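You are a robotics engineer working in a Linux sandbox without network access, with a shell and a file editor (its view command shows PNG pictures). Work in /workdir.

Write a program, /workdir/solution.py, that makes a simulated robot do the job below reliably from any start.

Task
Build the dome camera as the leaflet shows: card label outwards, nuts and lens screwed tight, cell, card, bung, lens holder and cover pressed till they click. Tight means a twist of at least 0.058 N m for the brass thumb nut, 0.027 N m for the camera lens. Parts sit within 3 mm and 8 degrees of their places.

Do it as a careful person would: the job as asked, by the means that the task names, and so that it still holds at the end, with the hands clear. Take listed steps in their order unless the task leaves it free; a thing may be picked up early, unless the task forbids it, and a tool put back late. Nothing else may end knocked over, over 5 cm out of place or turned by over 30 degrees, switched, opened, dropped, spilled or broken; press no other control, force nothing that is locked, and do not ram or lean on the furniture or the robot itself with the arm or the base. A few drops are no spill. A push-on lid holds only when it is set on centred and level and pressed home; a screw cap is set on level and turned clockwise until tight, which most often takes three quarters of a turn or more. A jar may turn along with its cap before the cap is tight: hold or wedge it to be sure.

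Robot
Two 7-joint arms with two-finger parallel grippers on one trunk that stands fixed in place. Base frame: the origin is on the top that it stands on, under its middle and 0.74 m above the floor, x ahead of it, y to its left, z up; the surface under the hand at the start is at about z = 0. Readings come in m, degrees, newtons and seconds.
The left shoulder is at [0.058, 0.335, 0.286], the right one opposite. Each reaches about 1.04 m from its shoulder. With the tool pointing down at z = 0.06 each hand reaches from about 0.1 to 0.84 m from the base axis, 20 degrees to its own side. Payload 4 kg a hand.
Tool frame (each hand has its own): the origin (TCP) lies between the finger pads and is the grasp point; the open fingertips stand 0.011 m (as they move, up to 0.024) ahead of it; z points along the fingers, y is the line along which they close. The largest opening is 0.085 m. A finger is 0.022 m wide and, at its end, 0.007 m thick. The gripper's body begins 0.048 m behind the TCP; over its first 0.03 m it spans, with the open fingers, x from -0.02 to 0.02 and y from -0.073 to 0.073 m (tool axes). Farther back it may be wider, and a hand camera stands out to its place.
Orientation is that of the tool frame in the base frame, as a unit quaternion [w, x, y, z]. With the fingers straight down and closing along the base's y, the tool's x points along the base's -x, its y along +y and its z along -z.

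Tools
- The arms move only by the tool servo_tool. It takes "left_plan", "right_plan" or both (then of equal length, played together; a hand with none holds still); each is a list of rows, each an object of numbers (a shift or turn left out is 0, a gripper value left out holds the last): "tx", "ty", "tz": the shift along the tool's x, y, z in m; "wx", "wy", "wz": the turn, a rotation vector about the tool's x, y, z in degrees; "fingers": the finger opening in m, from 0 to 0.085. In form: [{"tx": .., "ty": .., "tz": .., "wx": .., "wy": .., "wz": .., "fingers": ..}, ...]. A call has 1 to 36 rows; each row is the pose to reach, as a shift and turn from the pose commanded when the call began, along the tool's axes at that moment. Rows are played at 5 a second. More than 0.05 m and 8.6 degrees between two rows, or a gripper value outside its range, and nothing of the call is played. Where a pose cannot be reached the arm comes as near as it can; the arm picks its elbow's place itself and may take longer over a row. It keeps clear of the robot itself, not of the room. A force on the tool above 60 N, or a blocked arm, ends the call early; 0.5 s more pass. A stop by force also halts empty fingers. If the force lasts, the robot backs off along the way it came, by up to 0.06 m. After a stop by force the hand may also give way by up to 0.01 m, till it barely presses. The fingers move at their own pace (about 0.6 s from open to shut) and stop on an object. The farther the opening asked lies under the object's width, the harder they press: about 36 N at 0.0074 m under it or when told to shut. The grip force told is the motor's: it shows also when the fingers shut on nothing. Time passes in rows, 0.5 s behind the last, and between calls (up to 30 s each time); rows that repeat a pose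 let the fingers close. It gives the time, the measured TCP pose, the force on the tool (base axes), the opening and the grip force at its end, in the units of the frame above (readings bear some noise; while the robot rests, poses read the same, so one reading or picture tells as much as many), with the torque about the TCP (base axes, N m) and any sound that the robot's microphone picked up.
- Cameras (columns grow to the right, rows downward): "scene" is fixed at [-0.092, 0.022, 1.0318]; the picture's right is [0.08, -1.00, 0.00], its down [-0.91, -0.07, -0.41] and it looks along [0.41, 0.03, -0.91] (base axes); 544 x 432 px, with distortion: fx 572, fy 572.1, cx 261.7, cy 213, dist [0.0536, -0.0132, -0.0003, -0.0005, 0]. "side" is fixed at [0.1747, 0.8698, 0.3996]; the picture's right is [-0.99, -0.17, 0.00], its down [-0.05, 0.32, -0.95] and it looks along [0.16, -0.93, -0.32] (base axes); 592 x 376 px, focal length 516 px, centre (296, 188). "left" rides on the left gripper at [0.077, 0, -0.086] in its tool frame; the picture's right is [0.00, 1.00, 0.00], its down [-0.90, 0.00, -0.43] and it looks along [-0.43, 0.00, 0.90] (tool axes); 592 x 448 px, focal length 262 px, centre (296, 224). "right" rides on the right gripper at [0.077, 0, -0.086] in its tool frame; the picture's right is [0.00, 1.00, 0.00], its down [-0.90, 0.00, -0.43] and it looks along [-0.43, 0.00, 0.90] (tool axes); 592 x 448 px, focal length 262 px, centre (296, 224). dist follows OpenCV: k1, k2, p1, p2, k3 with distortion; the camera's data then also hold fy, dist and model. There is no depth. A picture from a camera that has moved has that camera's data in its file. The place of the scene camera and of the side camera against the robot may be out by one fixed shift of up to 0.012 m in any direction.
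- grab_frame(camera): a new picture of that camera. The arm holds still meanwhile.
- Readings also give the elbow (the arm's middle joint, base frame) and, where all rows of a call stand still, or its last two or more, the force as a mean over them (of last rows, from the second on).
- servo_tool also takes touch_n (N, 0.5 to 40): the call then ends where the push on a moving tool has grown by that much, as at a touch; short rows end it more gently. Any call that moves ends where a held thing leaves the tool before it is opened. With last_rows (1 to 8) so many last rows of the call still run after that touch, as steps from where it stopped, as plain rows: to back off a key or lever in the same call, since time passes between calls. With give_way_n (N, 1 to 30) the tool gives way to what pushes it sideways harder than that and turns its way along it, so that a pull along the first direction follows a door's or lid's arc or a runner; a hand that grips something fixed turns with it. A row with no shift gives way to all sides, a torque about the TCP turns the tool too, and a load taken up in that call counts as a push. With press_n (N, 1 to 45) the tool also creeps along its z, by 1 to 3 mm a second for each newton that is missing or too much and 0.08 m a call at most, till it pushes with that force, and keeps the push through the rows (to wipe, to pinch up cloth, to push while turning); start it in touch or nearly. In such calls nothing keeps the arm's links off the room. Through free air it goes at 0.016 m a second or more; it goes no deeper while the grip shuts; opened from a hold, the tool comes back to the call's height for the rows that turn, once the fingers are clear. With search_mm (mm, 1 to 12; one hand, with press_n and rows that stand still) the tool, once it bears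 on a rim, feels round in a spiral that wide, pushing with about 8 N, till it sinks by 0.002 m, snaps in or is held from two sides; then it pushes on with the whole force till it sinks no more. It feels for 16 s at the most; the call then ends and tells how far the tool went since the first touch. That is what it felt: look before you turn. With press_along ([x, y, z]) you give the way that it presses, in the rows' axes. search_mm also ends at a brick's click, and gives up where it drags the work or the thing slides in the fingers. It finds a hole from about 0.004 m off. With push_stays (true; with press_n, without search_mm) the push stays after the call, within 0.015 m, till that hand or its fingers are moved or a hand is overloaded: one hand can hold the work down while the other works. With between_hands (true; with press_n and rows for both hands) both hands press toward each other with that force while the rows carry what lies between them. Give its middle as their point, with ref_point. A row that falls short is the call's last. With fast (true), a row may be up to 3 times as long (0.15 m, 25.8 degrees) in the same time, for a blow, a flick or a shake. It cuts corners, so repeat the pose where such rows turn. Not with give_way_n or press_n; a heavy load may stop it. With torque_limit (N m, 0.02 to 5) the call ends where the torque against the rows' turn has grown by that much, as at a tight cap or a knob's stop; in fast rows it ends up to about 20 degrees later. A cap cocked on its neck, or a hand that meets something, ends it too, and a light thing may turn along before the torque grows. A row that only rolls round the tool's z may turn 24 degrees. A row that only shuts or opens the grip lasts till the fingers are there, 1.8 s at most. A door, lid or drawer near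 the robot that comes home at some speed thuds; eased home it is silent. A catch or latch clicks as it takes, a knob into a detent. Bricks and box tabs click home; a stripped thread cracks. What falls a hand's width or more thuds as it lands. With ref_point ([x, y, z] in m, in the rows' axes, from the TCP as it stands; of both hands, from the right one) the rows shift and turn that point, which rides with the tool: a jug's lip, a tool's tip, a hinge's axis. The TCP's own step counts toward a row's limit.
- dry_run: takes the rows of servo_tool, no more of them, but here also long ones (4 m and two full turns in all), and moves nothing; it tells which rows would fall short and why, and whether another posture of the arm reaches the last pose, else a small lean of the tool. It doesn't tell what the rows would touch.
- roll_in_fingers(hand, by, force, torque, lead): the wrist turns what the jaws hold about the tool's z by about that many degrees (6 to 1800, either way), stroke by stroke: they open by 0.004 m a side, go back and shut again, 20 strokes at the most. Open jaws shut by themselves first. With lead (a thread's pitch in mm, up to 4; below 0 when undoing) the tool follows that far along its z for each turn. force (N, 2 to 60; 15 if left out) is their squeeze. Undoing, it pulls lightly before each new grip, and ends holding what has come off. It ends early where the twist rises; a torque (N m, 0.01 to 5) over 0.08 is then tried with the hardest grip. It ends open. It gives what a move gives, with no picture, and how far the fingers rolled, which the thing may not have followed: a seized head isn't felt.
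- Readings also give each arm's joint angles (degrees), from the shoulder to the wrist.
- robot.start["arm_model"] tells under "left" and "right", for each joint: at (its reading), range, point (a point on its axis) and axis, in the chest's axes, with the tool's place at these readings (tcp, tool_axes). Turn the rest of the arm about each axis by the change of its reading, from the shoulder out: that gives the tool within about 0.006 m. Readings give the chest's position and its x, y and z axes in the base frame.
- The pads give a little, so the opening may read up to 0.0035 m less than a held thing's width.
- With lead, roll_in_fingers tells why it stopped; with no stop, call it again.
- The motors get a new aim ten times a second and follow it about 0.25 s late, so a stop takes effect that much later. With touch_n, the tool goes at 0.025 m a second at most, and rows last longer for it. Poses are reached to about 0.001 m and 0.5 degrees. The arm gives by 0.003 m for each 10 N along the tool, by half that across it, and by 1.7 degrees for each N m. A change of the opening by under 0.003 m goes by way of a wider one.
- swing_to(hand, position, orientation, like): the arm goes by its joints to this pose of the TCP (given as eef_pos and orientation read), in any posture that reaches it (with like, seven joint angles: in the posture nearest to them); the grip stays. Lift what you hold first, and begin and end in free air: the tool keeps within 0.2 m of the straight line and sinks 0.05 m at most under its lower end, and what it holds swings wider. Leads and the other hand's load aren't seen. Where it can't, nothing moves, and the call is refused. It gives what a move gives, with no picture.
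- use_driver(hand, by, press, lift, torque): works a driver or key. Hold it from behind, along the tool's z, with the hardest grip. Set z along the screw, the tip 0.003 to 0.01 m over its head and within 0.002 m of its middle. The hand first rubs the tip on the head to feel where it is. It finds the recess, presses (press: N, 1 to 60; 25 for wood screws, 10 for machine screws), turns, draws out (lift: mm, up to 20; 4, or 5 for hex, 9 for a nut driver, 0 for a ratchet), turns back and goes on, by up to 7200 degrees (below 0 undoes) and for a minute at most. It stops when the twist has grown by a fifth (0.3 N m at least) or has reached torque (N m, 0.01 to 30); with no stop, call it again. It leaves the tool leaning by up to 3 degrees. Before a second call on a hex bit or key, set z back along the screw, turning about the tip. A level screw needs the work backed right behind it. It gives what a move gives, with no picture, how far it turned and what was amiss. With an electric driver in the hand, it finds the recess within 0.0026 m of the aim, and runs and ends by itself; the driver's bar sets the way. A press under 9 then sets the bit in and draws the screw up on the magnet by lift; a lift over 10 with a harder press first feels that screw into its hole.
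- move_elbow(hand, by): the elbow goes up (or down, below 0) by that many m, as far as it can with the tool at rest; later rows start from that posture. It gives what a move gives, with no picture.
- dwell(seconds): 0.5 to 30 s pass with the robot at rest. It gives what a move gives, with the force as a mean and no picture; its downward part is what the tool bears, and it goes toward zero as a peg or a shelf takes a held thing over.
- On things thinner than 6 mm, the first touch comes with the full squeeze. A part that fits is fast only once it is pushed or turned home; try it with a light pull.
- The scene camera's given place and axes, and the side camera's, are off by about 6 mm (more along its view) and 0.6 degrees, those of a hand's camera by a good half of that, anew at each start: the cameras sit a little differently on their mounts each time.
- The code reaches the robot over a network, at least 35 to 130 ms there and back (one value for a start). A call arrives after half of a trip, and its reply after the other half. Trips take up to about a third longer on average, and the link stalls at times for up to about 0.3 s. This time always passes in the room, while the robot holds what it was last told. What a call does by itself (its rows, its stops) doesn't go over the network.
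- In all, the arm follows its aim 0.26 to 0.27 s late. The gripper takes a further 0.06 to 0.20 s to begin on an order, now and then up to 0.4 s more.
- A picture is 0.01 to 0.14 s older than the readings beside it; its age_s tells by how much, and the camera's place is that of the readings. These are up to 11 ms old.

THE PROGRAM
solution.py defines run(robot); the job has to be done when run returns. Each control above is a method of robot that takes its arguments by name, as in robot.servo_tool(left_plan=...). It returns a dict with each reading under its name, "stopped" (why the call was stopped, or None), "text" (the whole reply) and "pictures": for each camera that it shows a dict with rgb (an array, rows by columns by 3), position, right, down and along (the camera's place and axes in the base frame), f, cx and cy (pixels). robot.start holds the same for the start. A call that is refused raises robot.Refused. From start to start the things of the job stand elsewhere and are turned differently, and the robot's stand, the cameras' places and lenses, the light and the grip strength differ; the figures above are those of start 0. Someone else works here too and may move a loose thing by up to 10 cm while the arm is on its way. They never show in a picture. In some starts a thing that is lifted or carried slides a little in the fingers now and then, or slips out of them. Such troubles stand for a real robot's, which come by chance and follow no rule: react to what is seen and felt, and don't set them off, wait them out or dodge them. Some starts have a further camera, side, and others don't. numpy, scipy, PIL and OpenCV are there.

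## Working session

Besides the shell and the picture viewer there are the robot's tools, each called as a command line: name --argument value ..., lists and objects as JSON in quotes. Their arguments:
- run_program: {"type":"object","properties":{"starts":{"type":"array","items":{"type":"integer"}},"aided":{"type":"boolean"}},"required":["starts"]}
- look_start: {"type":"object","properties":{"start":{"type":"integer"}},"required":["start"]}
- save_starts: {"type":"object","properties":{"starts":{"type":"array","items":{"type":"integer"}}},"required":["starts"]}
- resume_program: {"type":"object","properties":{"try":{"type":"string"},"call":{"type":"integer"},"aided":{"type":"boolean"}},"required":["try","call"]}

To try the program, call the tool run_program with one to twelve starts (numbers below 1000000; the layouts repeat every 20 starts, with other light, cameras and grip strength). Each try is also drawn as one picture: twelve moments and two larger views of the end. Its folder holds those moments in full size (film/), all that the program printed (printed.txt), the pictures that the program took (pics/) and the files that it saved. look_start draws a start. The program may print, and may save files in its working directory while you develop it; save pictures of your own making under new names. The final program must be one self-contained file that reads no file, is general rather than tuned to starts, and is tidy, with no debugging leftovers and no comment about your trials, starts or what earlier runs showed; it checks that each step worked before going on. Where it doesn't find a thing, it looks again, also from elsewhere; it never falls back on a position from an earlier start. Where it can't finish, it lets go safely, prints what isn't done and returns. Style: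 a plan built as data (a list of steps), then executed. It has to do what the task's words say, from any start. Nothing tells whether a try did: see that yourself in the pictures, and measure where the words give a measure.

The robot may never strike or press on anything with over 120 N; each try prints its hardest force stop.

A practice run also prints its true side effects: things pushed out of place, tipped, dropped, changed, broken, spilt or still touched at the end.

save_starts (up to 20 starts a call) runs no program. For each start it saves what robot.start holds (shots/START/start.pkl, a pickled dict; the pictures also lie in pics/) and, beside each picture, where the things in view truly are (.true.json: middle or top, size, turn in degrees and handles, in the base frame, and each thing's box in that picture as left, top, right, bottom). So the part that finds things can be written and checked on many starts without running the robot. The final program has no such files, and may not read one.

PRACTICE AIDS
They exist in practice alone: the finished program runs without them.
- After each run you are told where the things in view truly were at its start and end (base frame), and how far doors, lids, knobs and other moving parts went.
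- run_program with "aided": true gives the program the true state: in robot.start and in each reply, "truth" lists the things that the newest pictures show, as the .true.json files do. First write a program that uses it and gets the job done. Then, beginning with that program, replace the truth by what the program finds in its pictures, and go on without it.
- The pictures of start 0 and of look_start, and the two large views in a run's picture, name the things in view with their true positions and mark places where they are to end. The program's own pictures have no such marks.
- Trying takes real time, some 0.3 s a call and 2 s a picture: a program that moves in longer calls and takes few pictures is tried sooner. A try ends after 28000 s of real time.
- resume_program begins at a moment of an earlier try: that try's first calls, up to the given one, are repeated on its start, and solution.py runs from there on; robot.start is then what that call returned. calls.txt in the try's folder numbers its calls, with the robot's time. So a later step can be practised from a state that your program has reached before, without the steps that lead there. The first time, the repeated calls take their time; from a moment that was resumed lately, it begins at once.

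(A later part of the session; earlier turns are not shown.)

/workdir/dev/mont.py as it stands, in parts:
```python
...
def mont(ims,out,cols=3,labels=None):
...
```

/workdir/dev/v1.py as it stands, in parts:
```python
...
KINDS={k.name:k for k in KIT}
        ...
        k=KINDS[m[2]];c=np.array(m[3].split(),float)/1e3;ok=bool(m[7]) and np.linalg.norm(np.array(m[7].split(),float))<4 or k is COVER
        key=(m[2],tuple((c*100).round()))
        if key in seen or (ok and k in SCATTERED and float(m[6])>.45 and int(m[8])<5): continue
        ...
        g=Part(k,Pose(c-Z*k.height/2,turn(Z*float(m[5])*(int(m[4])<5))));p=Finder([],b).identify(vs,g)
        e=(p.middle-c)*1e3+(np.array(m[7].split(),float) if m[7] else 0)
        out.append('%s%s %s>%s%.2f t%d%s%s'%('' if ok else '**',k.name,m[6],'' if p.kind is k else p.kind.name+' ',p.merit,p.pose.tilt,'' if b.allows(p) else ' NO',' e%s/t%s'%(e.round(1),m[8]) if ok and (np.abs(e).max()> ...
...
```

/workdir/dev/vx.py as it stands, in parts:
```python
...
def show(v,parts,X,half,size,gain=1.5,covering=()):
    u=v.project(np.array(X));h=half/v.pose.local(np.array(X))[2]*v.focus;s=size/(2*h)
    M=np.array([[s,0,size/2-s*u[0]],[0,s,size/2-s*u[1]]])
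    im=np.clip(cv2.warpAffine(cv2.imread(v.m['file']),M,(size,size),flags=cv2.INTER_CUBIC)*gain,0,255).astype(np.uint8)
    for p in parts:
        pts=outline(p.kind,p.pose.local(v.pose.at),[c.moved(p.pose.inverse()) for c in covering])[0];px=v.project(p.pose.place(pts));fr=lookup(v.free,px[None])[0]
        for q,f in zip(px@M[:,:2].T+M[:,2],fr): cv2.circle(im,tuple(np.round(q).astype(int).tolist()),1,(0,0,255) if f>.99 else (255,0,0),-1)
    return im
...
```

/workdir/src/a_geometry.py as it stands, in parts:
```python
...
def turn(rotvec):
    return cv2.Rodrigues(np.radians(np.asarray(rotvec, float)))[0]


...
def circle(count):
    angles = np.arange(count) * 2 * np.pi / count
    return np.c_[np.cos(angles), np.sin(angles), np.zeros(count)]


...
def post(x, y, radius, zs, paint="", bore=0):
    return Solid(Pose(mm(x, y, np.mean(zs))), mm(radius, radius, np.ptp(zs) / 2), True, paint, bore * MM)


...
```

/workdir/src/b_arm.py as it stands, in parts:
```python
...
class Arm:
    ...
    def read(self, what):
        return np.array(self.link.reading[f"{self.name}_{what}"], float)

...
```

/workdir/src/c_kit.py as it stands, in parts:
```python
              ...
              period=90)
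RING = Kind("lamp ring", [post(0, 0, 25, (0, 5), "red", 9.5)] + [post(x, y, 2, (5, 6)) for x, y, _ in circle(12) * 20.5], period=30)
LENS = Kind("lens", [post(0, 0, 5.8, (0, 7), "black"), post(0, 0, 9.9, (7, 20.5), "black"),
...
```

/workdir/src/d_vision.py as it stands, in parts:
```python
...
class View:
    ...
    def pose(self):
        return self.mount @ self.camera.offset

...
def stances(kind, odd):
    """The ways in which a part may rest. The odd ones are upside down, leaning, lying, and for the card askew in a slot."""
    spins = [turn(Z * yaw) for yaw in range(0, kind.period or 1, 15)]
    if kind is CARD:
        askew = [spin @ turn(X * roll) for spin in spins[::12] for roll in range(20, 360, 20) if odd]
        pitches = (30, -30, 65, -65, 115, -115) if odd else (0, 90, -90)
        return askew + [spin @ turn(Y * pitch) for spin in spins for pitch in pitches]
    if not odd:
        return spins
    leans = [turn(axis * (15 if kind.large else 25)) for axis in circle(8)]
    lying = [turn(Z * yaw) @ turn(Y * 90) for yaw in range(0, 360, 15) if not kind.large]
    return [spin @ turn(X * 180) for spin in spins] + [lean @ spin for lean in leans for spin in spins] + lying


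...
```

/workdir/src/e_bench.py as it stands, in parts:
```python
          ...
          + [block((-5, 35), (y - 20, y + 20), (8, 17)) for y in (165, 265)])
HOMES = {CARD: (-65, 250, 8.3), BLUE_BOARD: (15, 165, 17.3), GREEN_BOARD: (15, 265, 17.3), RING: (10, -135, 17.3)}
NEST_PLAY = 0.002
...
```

View /workdir/v/a.png

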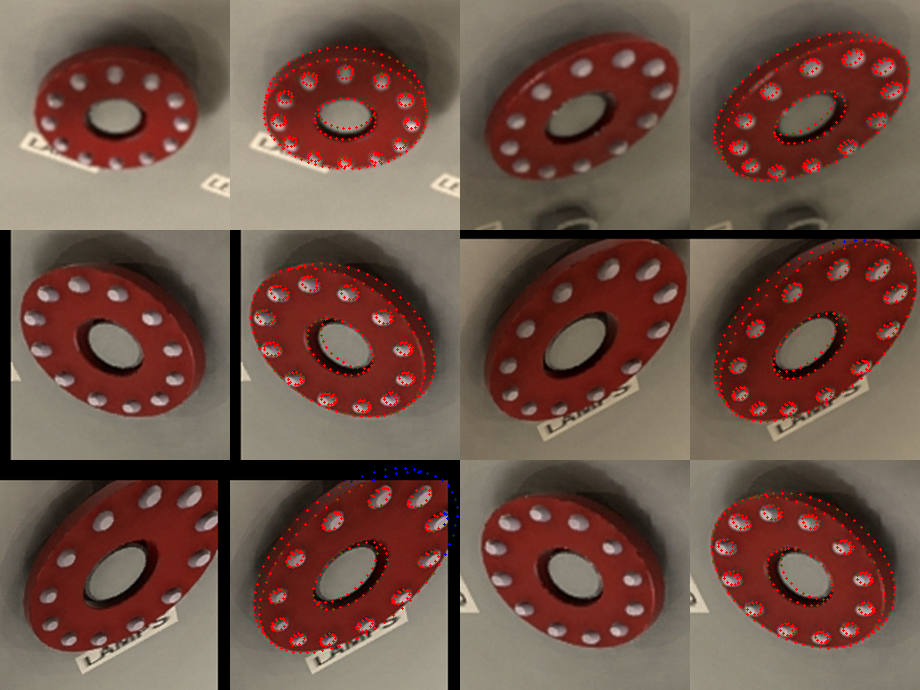

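```bash
cd /workdir && python - <<'E'
def sub(f, a, b):
    s=open(f).read(); assert s.count(a)==1, (f,a); open(f,'w').write(s.replace(a,b))
sub('src/c_kit.py','post(0, 0, 25, (0, 5), "red", 9.5)] + [post(x, y, 2, (5, 6))','post(0, 0, 25, (0, 5.5), "red", 9.5)] + [post(x, y, 2, (5.5, 6.3))')
sub('src/d_vision.py','''    leans = [turn(axis * (15 if kind.large else 25)) for axis in circle(8)]
    lying = [turn(Z * yaw) @ turn(Y * 90) for yaw in range(0, 360, 15) if not kind.large]
    return [spin @ turn(X * 180) for spin in spins] + [lean @ spin for lean in leans for spin in spins] + lying
''','''    leaning = [turn(axis * (15 if kind.large else 25)) @ spin for axis in circle(8) for spin in spins]
    toppled = [spin @ turn(X * 180) for spin in spins] + [turn(Z * yaw) @ turn(Y * 90) for yaw in range(0, 360, 15)]
    return leaning if kind.large else leaning + toppled
''')
sub('src/e_bench.py','RING: (10, -135, 17.3)','RING: (10, -135, 17.2)')
E
cd dev; (python v1.py '011_start[0124]' > /tmp/a.txt 2>&1 &); timeout 460 python v1.py '011_start[89]'; timeout 100 python v1.py '011_start1?'; sleep 20; cat /tmp/a.txt
```

```text
_start8 **cell 0.06>0.06 t25, **bung 0.29>cell 0.17 t8 NO, **bung 0.23>collar 0.13 t0, **lens holder 0.22>0.20 t0, **lens holder 0.12>0.11 t90, card 0.38>0.71 t0, blue board 0.45>0.59 t0, green board 0.25>0.58 t0, **cell 0.12>0.08 t25, **spacer 0.27>0.20 t90, nut 0.36>collar 0.07 t0 e[ -6.8   0.2 -17. ]/t0
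_start9 **spacer 0.24>collar 0.01 t25, lens holder 0.43>0.44 t0, **lamp ring 0.23>0.22 t14, card 0.41>0.45 t0, **card 0.08>0.09 t0, **card 0.23>0.19 t0, **card 0.28>0.15 t29, **card 0.28>0.13 t140, **card 0.28>0.26 t33, **card 0.34>0.21 t0, **card 0.33>0.12 t0, **card 0.32>0.11 t29
start11 lens holder 0.45>0.46 t0, card 0.46>0.63 t0, blue board 0.43>0.63 t0, green board 0.28>0.59 t0, lamp ring 0.66>0.50 t0, lamp ring 0.24>0.21 t0, cover 0.57>0.57 t0
start14 **cell 0.39>0.24 t24, **spacer 0.22>0.19 t90, bung 0.43>0.43 t0, card 0.47>0.60 t0, blue board 0.33>0.63 t0, green board 0.36>0.58 t0
_start0 **cell 0.02>0.01 t90, **spacer 0.20>0.19 t83, **cell 0.43>0.27 t25, **bung 0.30>0.29 t0, **cell 0.33>collar 0.02 t25, **spacer 0.40>collar 0.02 t0, **bung 0.28>collar 0.12 t0, **spacer 0.28>lens holder 0.21 t0, **lens holder 0.23>0.23 t0, **spacer 0.34>lens holder 0.10 t25, **spacer 0.32>cell 0.17 t0, **spacer 0.29>0.30 t90, **bung 0.16>0.15 t0, **cell 0.19>0.20 t0, **spacer 0.29>0.25 t0, **bung 0.32>cell 0.18 t0, **spacer 0.15>0.21 t90, **spacer 0.31>0.25 t90, **cell 0.11>0.11 t0, **cell 0.14>spacer 0.23 t90, **spacer 0.27>0.21 t90, cell 0.33>0.26 t90 e[ 0.2 -1.  -1. ]/t90, **bung 0.33>collar 0.14 t0, **cell 0.31>collar 0.12 t0, card 0.39>0.64 t0, blue board 0.31>0.62 t0
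_start1 lens holder 0.37>0.39 t0, card 0.40>0.72 t0, blue board 0.35>0.63 t0, green board 0.23>0.55 t0, lamp ring 0.61>0.47 t0, cover 0.46>0.52 t5 e[ 1.3 -1.3 -2.8]/tNone
_start2 lens holder 0.40>0.39 t0, **spacer 0.27>0.25 t0, **cell 0.12>spacer 0.17 t0, **spacer 0.19>cell 0.14 t25, **lens holder 0.23>0.23 t0, **cell 0.13>0.10 t25, **spacer 0.16>0.13 t90, **cell 0.15>spacer 0.26 t78 NO, card 0.36>0.70 t0
_start4 card 0.36>0.53 t0, blue board 0.44>0.62 t0, green board 0.30>0.62 t0, lamp ring 0.62>0.45 t0, lamp ring 0.24>0.20 t0, collar 0.32>0.36 t0, cover 0.60>0.60 t0
```

```bash
cd /workdir/dev && python - <<'E'
s=open('v1.py').read()
s=s.replace("key=(m[2],tuple((c*100).round()))","key=(m[2],tuple((c*100).round()),m[8])")
s=s.replace("        e=(p.middle","        if len(sys.argv)>3 and p.merit>float(sys.argv[3]) and (not ok or p.pose.tilt>3): IM+=[show(v,[p]*j,p.middle,max(.022,p.kind.radius*1.5),150) for v,j in ((vs[0],0),(vs[0],1),(vs[-1],1))];LB+=['%s %.2f'%(p.kind.name,p.score),'t%d'%p.pose.tilt,'']\n        e=(p.middle")
s=s.replace("KINDS={","IM=[];LB=[];KINDS={")+"if IM: mont(IM,'/workdir/v/a.png',6,LB)\n"
open('v1.py','w').write(s)
E
timeout 570 python v1.py '011_start[012]' 'cell|spacer|bung|card|cover' 0.235 >/dev/null
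```

```text
(no output)
```

View /workdir/v/a.png

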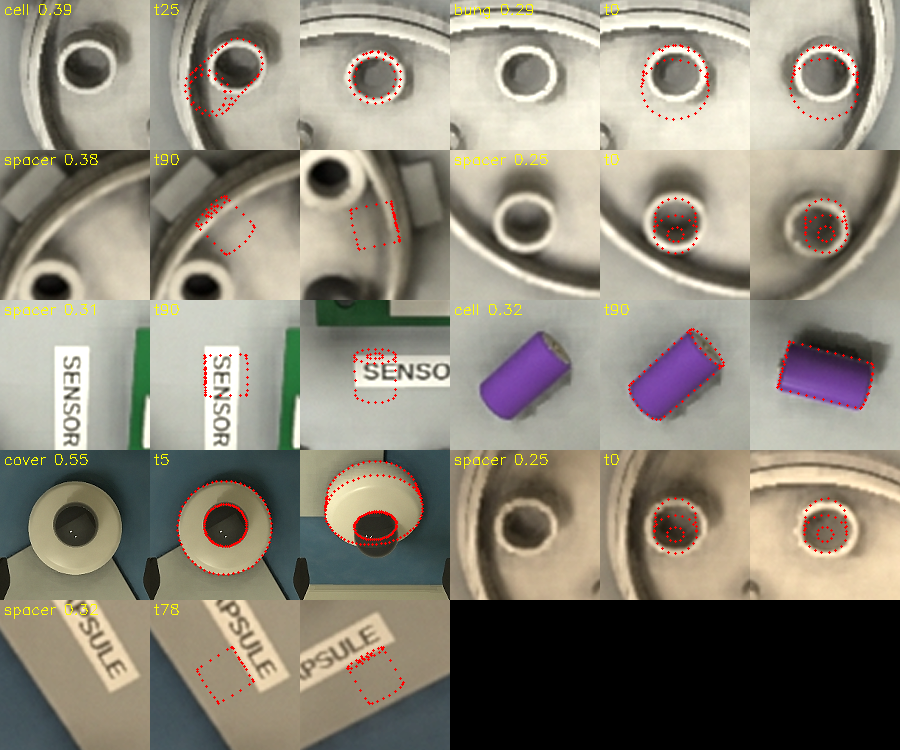

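```bash
cd /workdir && ls && wc -l src/* && ls dev && cat build && cat dev/run1.py && cat dev/rec.py
```

```text
__pycache__
build
dev
lg
lx
pics
runs
shots
solution.py
src
src_old1
src_old2
src_old3
start0
tru.py
v
  145 src/a_geometry.py
  322 src/b_arm.py
  143 src/c_kit.py
  270 src/d_vision.py
  159 src/e_bench.py
  248 src/f_find.py
  239 src/g_plan.py
  302 src/h_build.py
 1828 total
c1.py
c2.py
c3.py
c4.py
c5.py
cv0.py
drop.py
ds.py
e1.py
e2.py
e3.py
e4.py
e5.py
e6.py
e7.py
e8.py
f1.py
fake.py
fit0.py
g1.py
g2.py
ins.py
lib0.py
mont.py
rec.py
run1.py
sc.py
see.py
slide.py
t1.py
t10.py
t11.py
t12.py
t2.py
t3.py
t4.py
t5.py
t6.py
t7.py
t8.py
t9.py
tab.py
v1.py
vx.py
#!/bin/bash
# usage: build [dev files...]
cd /workdir; cat src/*.py "$@" > solution.py; python -m py_compile solution.py && wc -l solution.py

# ---- development wrapper: logs, checkpoints
import traceback as _tb, glob as _gl, os as _os
SHORT={'clock cell':'cell','drying capsule':'capsule','cable hole bung':'bung','memory card':'card','blue circuit board':'blue board','board spacer':'spacer','green sensor board':'green board','brass thumb nut':'nut','lens holder':'lens holder','night lamp ring':'lamp ring','camera lens':'lens','lens collar':'collar','dome cover':'cover','dome camera base':'base'}
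_run = run
def run(robot):
    R = Recorder(robot); note = R.note; KINDS = {k.name: k for k in KIT}
    def true_of(name, at):
        c = [t for t in getattr(R, 'truth', []) if SHORT.get(t['name']) == name]
        if not c: return ''
        t = min(c, key=lambda t: np.linalg.norm(np.array(t['centre']) - at))
        return 'ERR %s true tilt %d yaw %d' % (((at - np.array(t['centre'])) * 1e3).round(1), t['tilt'], t['yaw'])
    def d(p):
        return 'None' if p is None else '%s %s tilt %.0f yaw %.1f s %.2f %s' % (p.kind.name, (p.middle * 1e3).round(1), p.pose.tilt, wrap(p.pose.yaw), p.score, true_of(p.kind.name, p.middle))
    def hook(cls, name, after=None, before=None):
        f = getattr(cls, name)
        def g(*a, **k):
            t0 = _tm.process_time()
            if before: before(*a, **k)
            try: r = f(*a, **k)
            except Trouble as e:
                note('TROUBLE in', name, ':', e); raise
            if after: note(name, after(r, *a, **k), 'cpu %.1f' % (_tm.process_time() - t0))
            return r
        setattr(cls, name, g)
    def tag(t):
        def f(*a, **k): R.tag = t
        return f
    hook(Finder, 'calibrate', lambda r, s, b: '%s base %s %s offs %s' % (r, (s.bench.base.at * 1e3).round(1), true_of('base', s.bench.base.at), [(h.camera.offset.at * 1e3).round(1) for h in s.hands]), tag('cal'))
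    hook(Finder, 'identify', lambda r, s, v, g: '%d views: %s' % (len(v), d(r)))
    hook(Finder, 'close_views', None, tag('close'))
    hook(Finder, 'scout', lambda r, *a: len(r), tag('scout'))
    hook(Finder, 'search', lambda r, s, *a: 'missing %s\n#   ' % [k.name for k in s.bench.missing()] + '\n#   '.join(d(p) for p in s.bench.loose if not a))
    hook(Finder, 'follow_base', lambda r, s, *a: '%s yaw %.2f score %.2f %s' % ((s.bench.base.at * 1e3).round(1), s.bench.base.yaw, rate([r], s.bench.assembly())[0], true_of('base', s.bench.base.at)), tag('base'))
    hook(Finder, 'shift_of', lambda r, s, p, v: '%s score %.2f %s' % ((r * 1e3).round(1), rate([v], Part(p.kind, p.pose.shifted(r)))[0], true_of(p.kind.name, p.middle + r)))
    hook(Finder, 'confirm', lambda r, s, h, p: 'ok ' + true_of(p.kind.name, s.bench.base.place(p.middle)))
    mv = lambda m, *a: 'None' if m is None else '%s grasp %s yaw %.0f tilt %.0f goal %s yaw %.0f' % (m.hand.name, (m.grasp.at * 1e3).round(1), wrap(m.grasp.yaw), 180 - m.grasp.tilt, (m.goal.at * 1e3).round(1), wrap(m.goal.yaw))
    hook(Planner, 'to_seat', mv); hook(Planner, 'to_mat', mv)
    hook(Builder, 'pick', lambda r, s, m: 'width %.1f foot %.1f' % (m.hand.width * 1e3, m.hand.foot * 1e3), tag('pick'))
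    ft = lambda r, s, h, *a, **k: 'foot %.1f sounds %s' % (h.foot * 1e3 if h.load else -1, s.link.sounds)
    for n in ('lower', 'press'): hook(Builder, n, ft)
    for n in ('feel_in', 'fit', 'set_down', 'put_back', 'screw', 'click'): hook(Builder, n)
    hook(Arm, 'travel')
    pk = lambda p: (p.kind.name, p.pose.at, p.pose.axes, p.score, p.checked)
    up = lambda t: Part(KINDS[t[0]], Pose(t[1], t[2]), t[3], t[4])
    def save(s, step):
        i = next(j for j, q in enumerate(PLAN0) if q is step); b = s.bench
        note('=== STEP', i, step.kind.name, 'call', R.n, 't', R.last['time'])
        _pk.dump(dict(i=i, n=R.n, time=R.last['time'], start={k: v for k, v in R.start0.items() if k != 'pictures'}, at=[R.last[h + '_eef_pos'] for h in ('left', 'right')], mat=b.mat.at, base=(b.base.at, b.base.axes), loose=[pk(p) for p in b.loose], fitted=[pk(p) for p in b.fitted],
                      hands=[(h.camera.offset.at, h.camera.offset.axes, h.camera.cast, h.splay, h.aim.at, h.aim.axes) for h in s.hands]), open('ck%02d.pkl' % i, 'wb'))
    hook(Builder, 'do', None, save)
    PLAN0 = list(PLAN); R.start0 = robot.start
    if robot.start['time'] > 5:
        cks = [_pk.load(open(f, 'rb')) for f in sorted(_gl.glob('/workdir/runs/*/ck*.pkl'))]
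        ck = min(cks, key=lambda c: np.abs(np.array(c['at']) - [robot.start[h + '_eef_pos'] for h in ('left', 'right')]).sum() + 1e-5 * abs(c['time'] - robot.start['time']))
        note('resumed at step', ck['i'], ck['time'], robot.start['time']); R.start0 = ck['start']; R.n = ck['n']
        R.start = dict(ck['start'], **{k: v for k, v in robot.start.items() if k != 'arm_model'})
        del PLAN[:ck['i']]
        def survey(s):
            b = s.bench; b.set_base(Pose(ck['mat'])); b.base = Pose(*ck['base']); b.loose = [up(p) for p in ck['loose']]; b.fitted = [up(p) for p in ck['fitted']]
            for h, t in zip(s.hands, ck['hands']): h.camera.offset = Pose(t[0], t[1]); h.camera.cast = t[2]; h.splay = t[3]; h.aim = Pose(t[4], t[5])
        Finder.survey = survey
    if 'STOP_AT' in globals(): del PLAN[len(PLAN) - (len(PLAN0) - STOP_AT):]
    if 'experiment' in globals(): experiment(R, PLAN)
    try: _run(R)
    except Exception: note(_tb.format_exc()); print(_tb.format_exc()[-600:])
    note('END', R.last['time'], 'cpu', _tm.process_time())

# ---- development harness (never part of the final program)
import pickle as _pk, time as _tm
np.set_printoptions(precision=4, suppress=True, linewidth=170)
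def extra(text):
    keep = [l for l in text.split('\n') if l.strip() and not l.startswith(('left_', 'right_', 'time', 'chest', 'left joints', 'right joints', 'hardest', 'stops so'))]
    return ' | '.join(keep)[:400]
class Recorder:
    def __init__(s, robot):
        s._r = robot; s.start = robot.start; s.Refused = robot.Refused; s.n = 0; s.pics = 0; s.tag = ''
        s.log = open('log.txt', 'w'); s.meta = open('meta.pkl', 'wb'); s.last = robot.start
        _pk.dump({k: v for k, v in robot.start.items() if k != 'pictures'}, s.meta)
    def note(s, *a):
        print('#', *a, file=s.log, flush=True)
    def __getattr__(s, name):
        def call(**k):
            try: r = getattr(s._r, name)(**k)
            except s.Refused as e:
                s.note('REFUSED', name, e); raise
            if name != 'dry_run': s.n += 1
            if 'left_eef_pos' in r: s.last = r
            if name == 'grab_frame':
                s.truth = r.get('truth') or []; c = k['camera']; m = {a: b for a, b in r['pictures'][c].items() if a != 'rgb'}
                m.update(camera=c, index=s.pics, call=s.n, tag=s.tag, truth=r.get('truth'), reading={a: b for a, b in s.last.items() if a.startswith(('left_', 'right_'))})
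                _pk.dump(m, s.meta); s.meta.flush()
                print(s.n, 'PIC', s.pics, c, s.tag, file=s.log, flush=True); s.pics += 1
            elif 'left_eef_pos' in r:
                h = k.get('hand') or ('left' if 'left_plan' in k else 'right' if 'right_plan' in k else getattr(s, 'h', 'right')); s.h = h
                q = r[h + '_orientation']; A = Rotation.from_quat(np.roll(q, -1)).as_matrix(); P = Pose(np.array(r[h + '_eef_pos']), A)
                o = {a: (round(b, 3) if isinstance(b, float) else b) for a, b in k.items() if not a.endswith('_plan') and a not in ('hand', 'position', 'orientation', 'like')}
                ex = {a: b for a, b in r.items() if not a.startswith(('left', 'right', 'chest')) and a not in ('text', 'pictures', 'truth', 'time', 'stopped', 'hardest press of base, trunk or arm so far', 'stops so far')}
                print(s.n, 't%.0f' % r['time'], name[:5], h[0], len(k.get(h + '_plan', [])), o or '', 'p', (P.at * 1000).round(1), 'yaw %.1f tilt %.1f' % (wrap(P.yaw), 180 - P.tilt), 'F', r[h + '_wrist_force'], 'Tz', r[h + '_torque'][2],
                      'op %.1f g %.0f' % (r[h + '_opening'] * 1000, r[h + '_finger_force']), 'j3 %.0f j7 %.0f' % (r[h + '_joint angles'][2], r[h + '_joint angles'][6]), r['stopped'] or '', ex or '', extra(r['text']), file=s.log, flush=True)
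            return r
        return call
```

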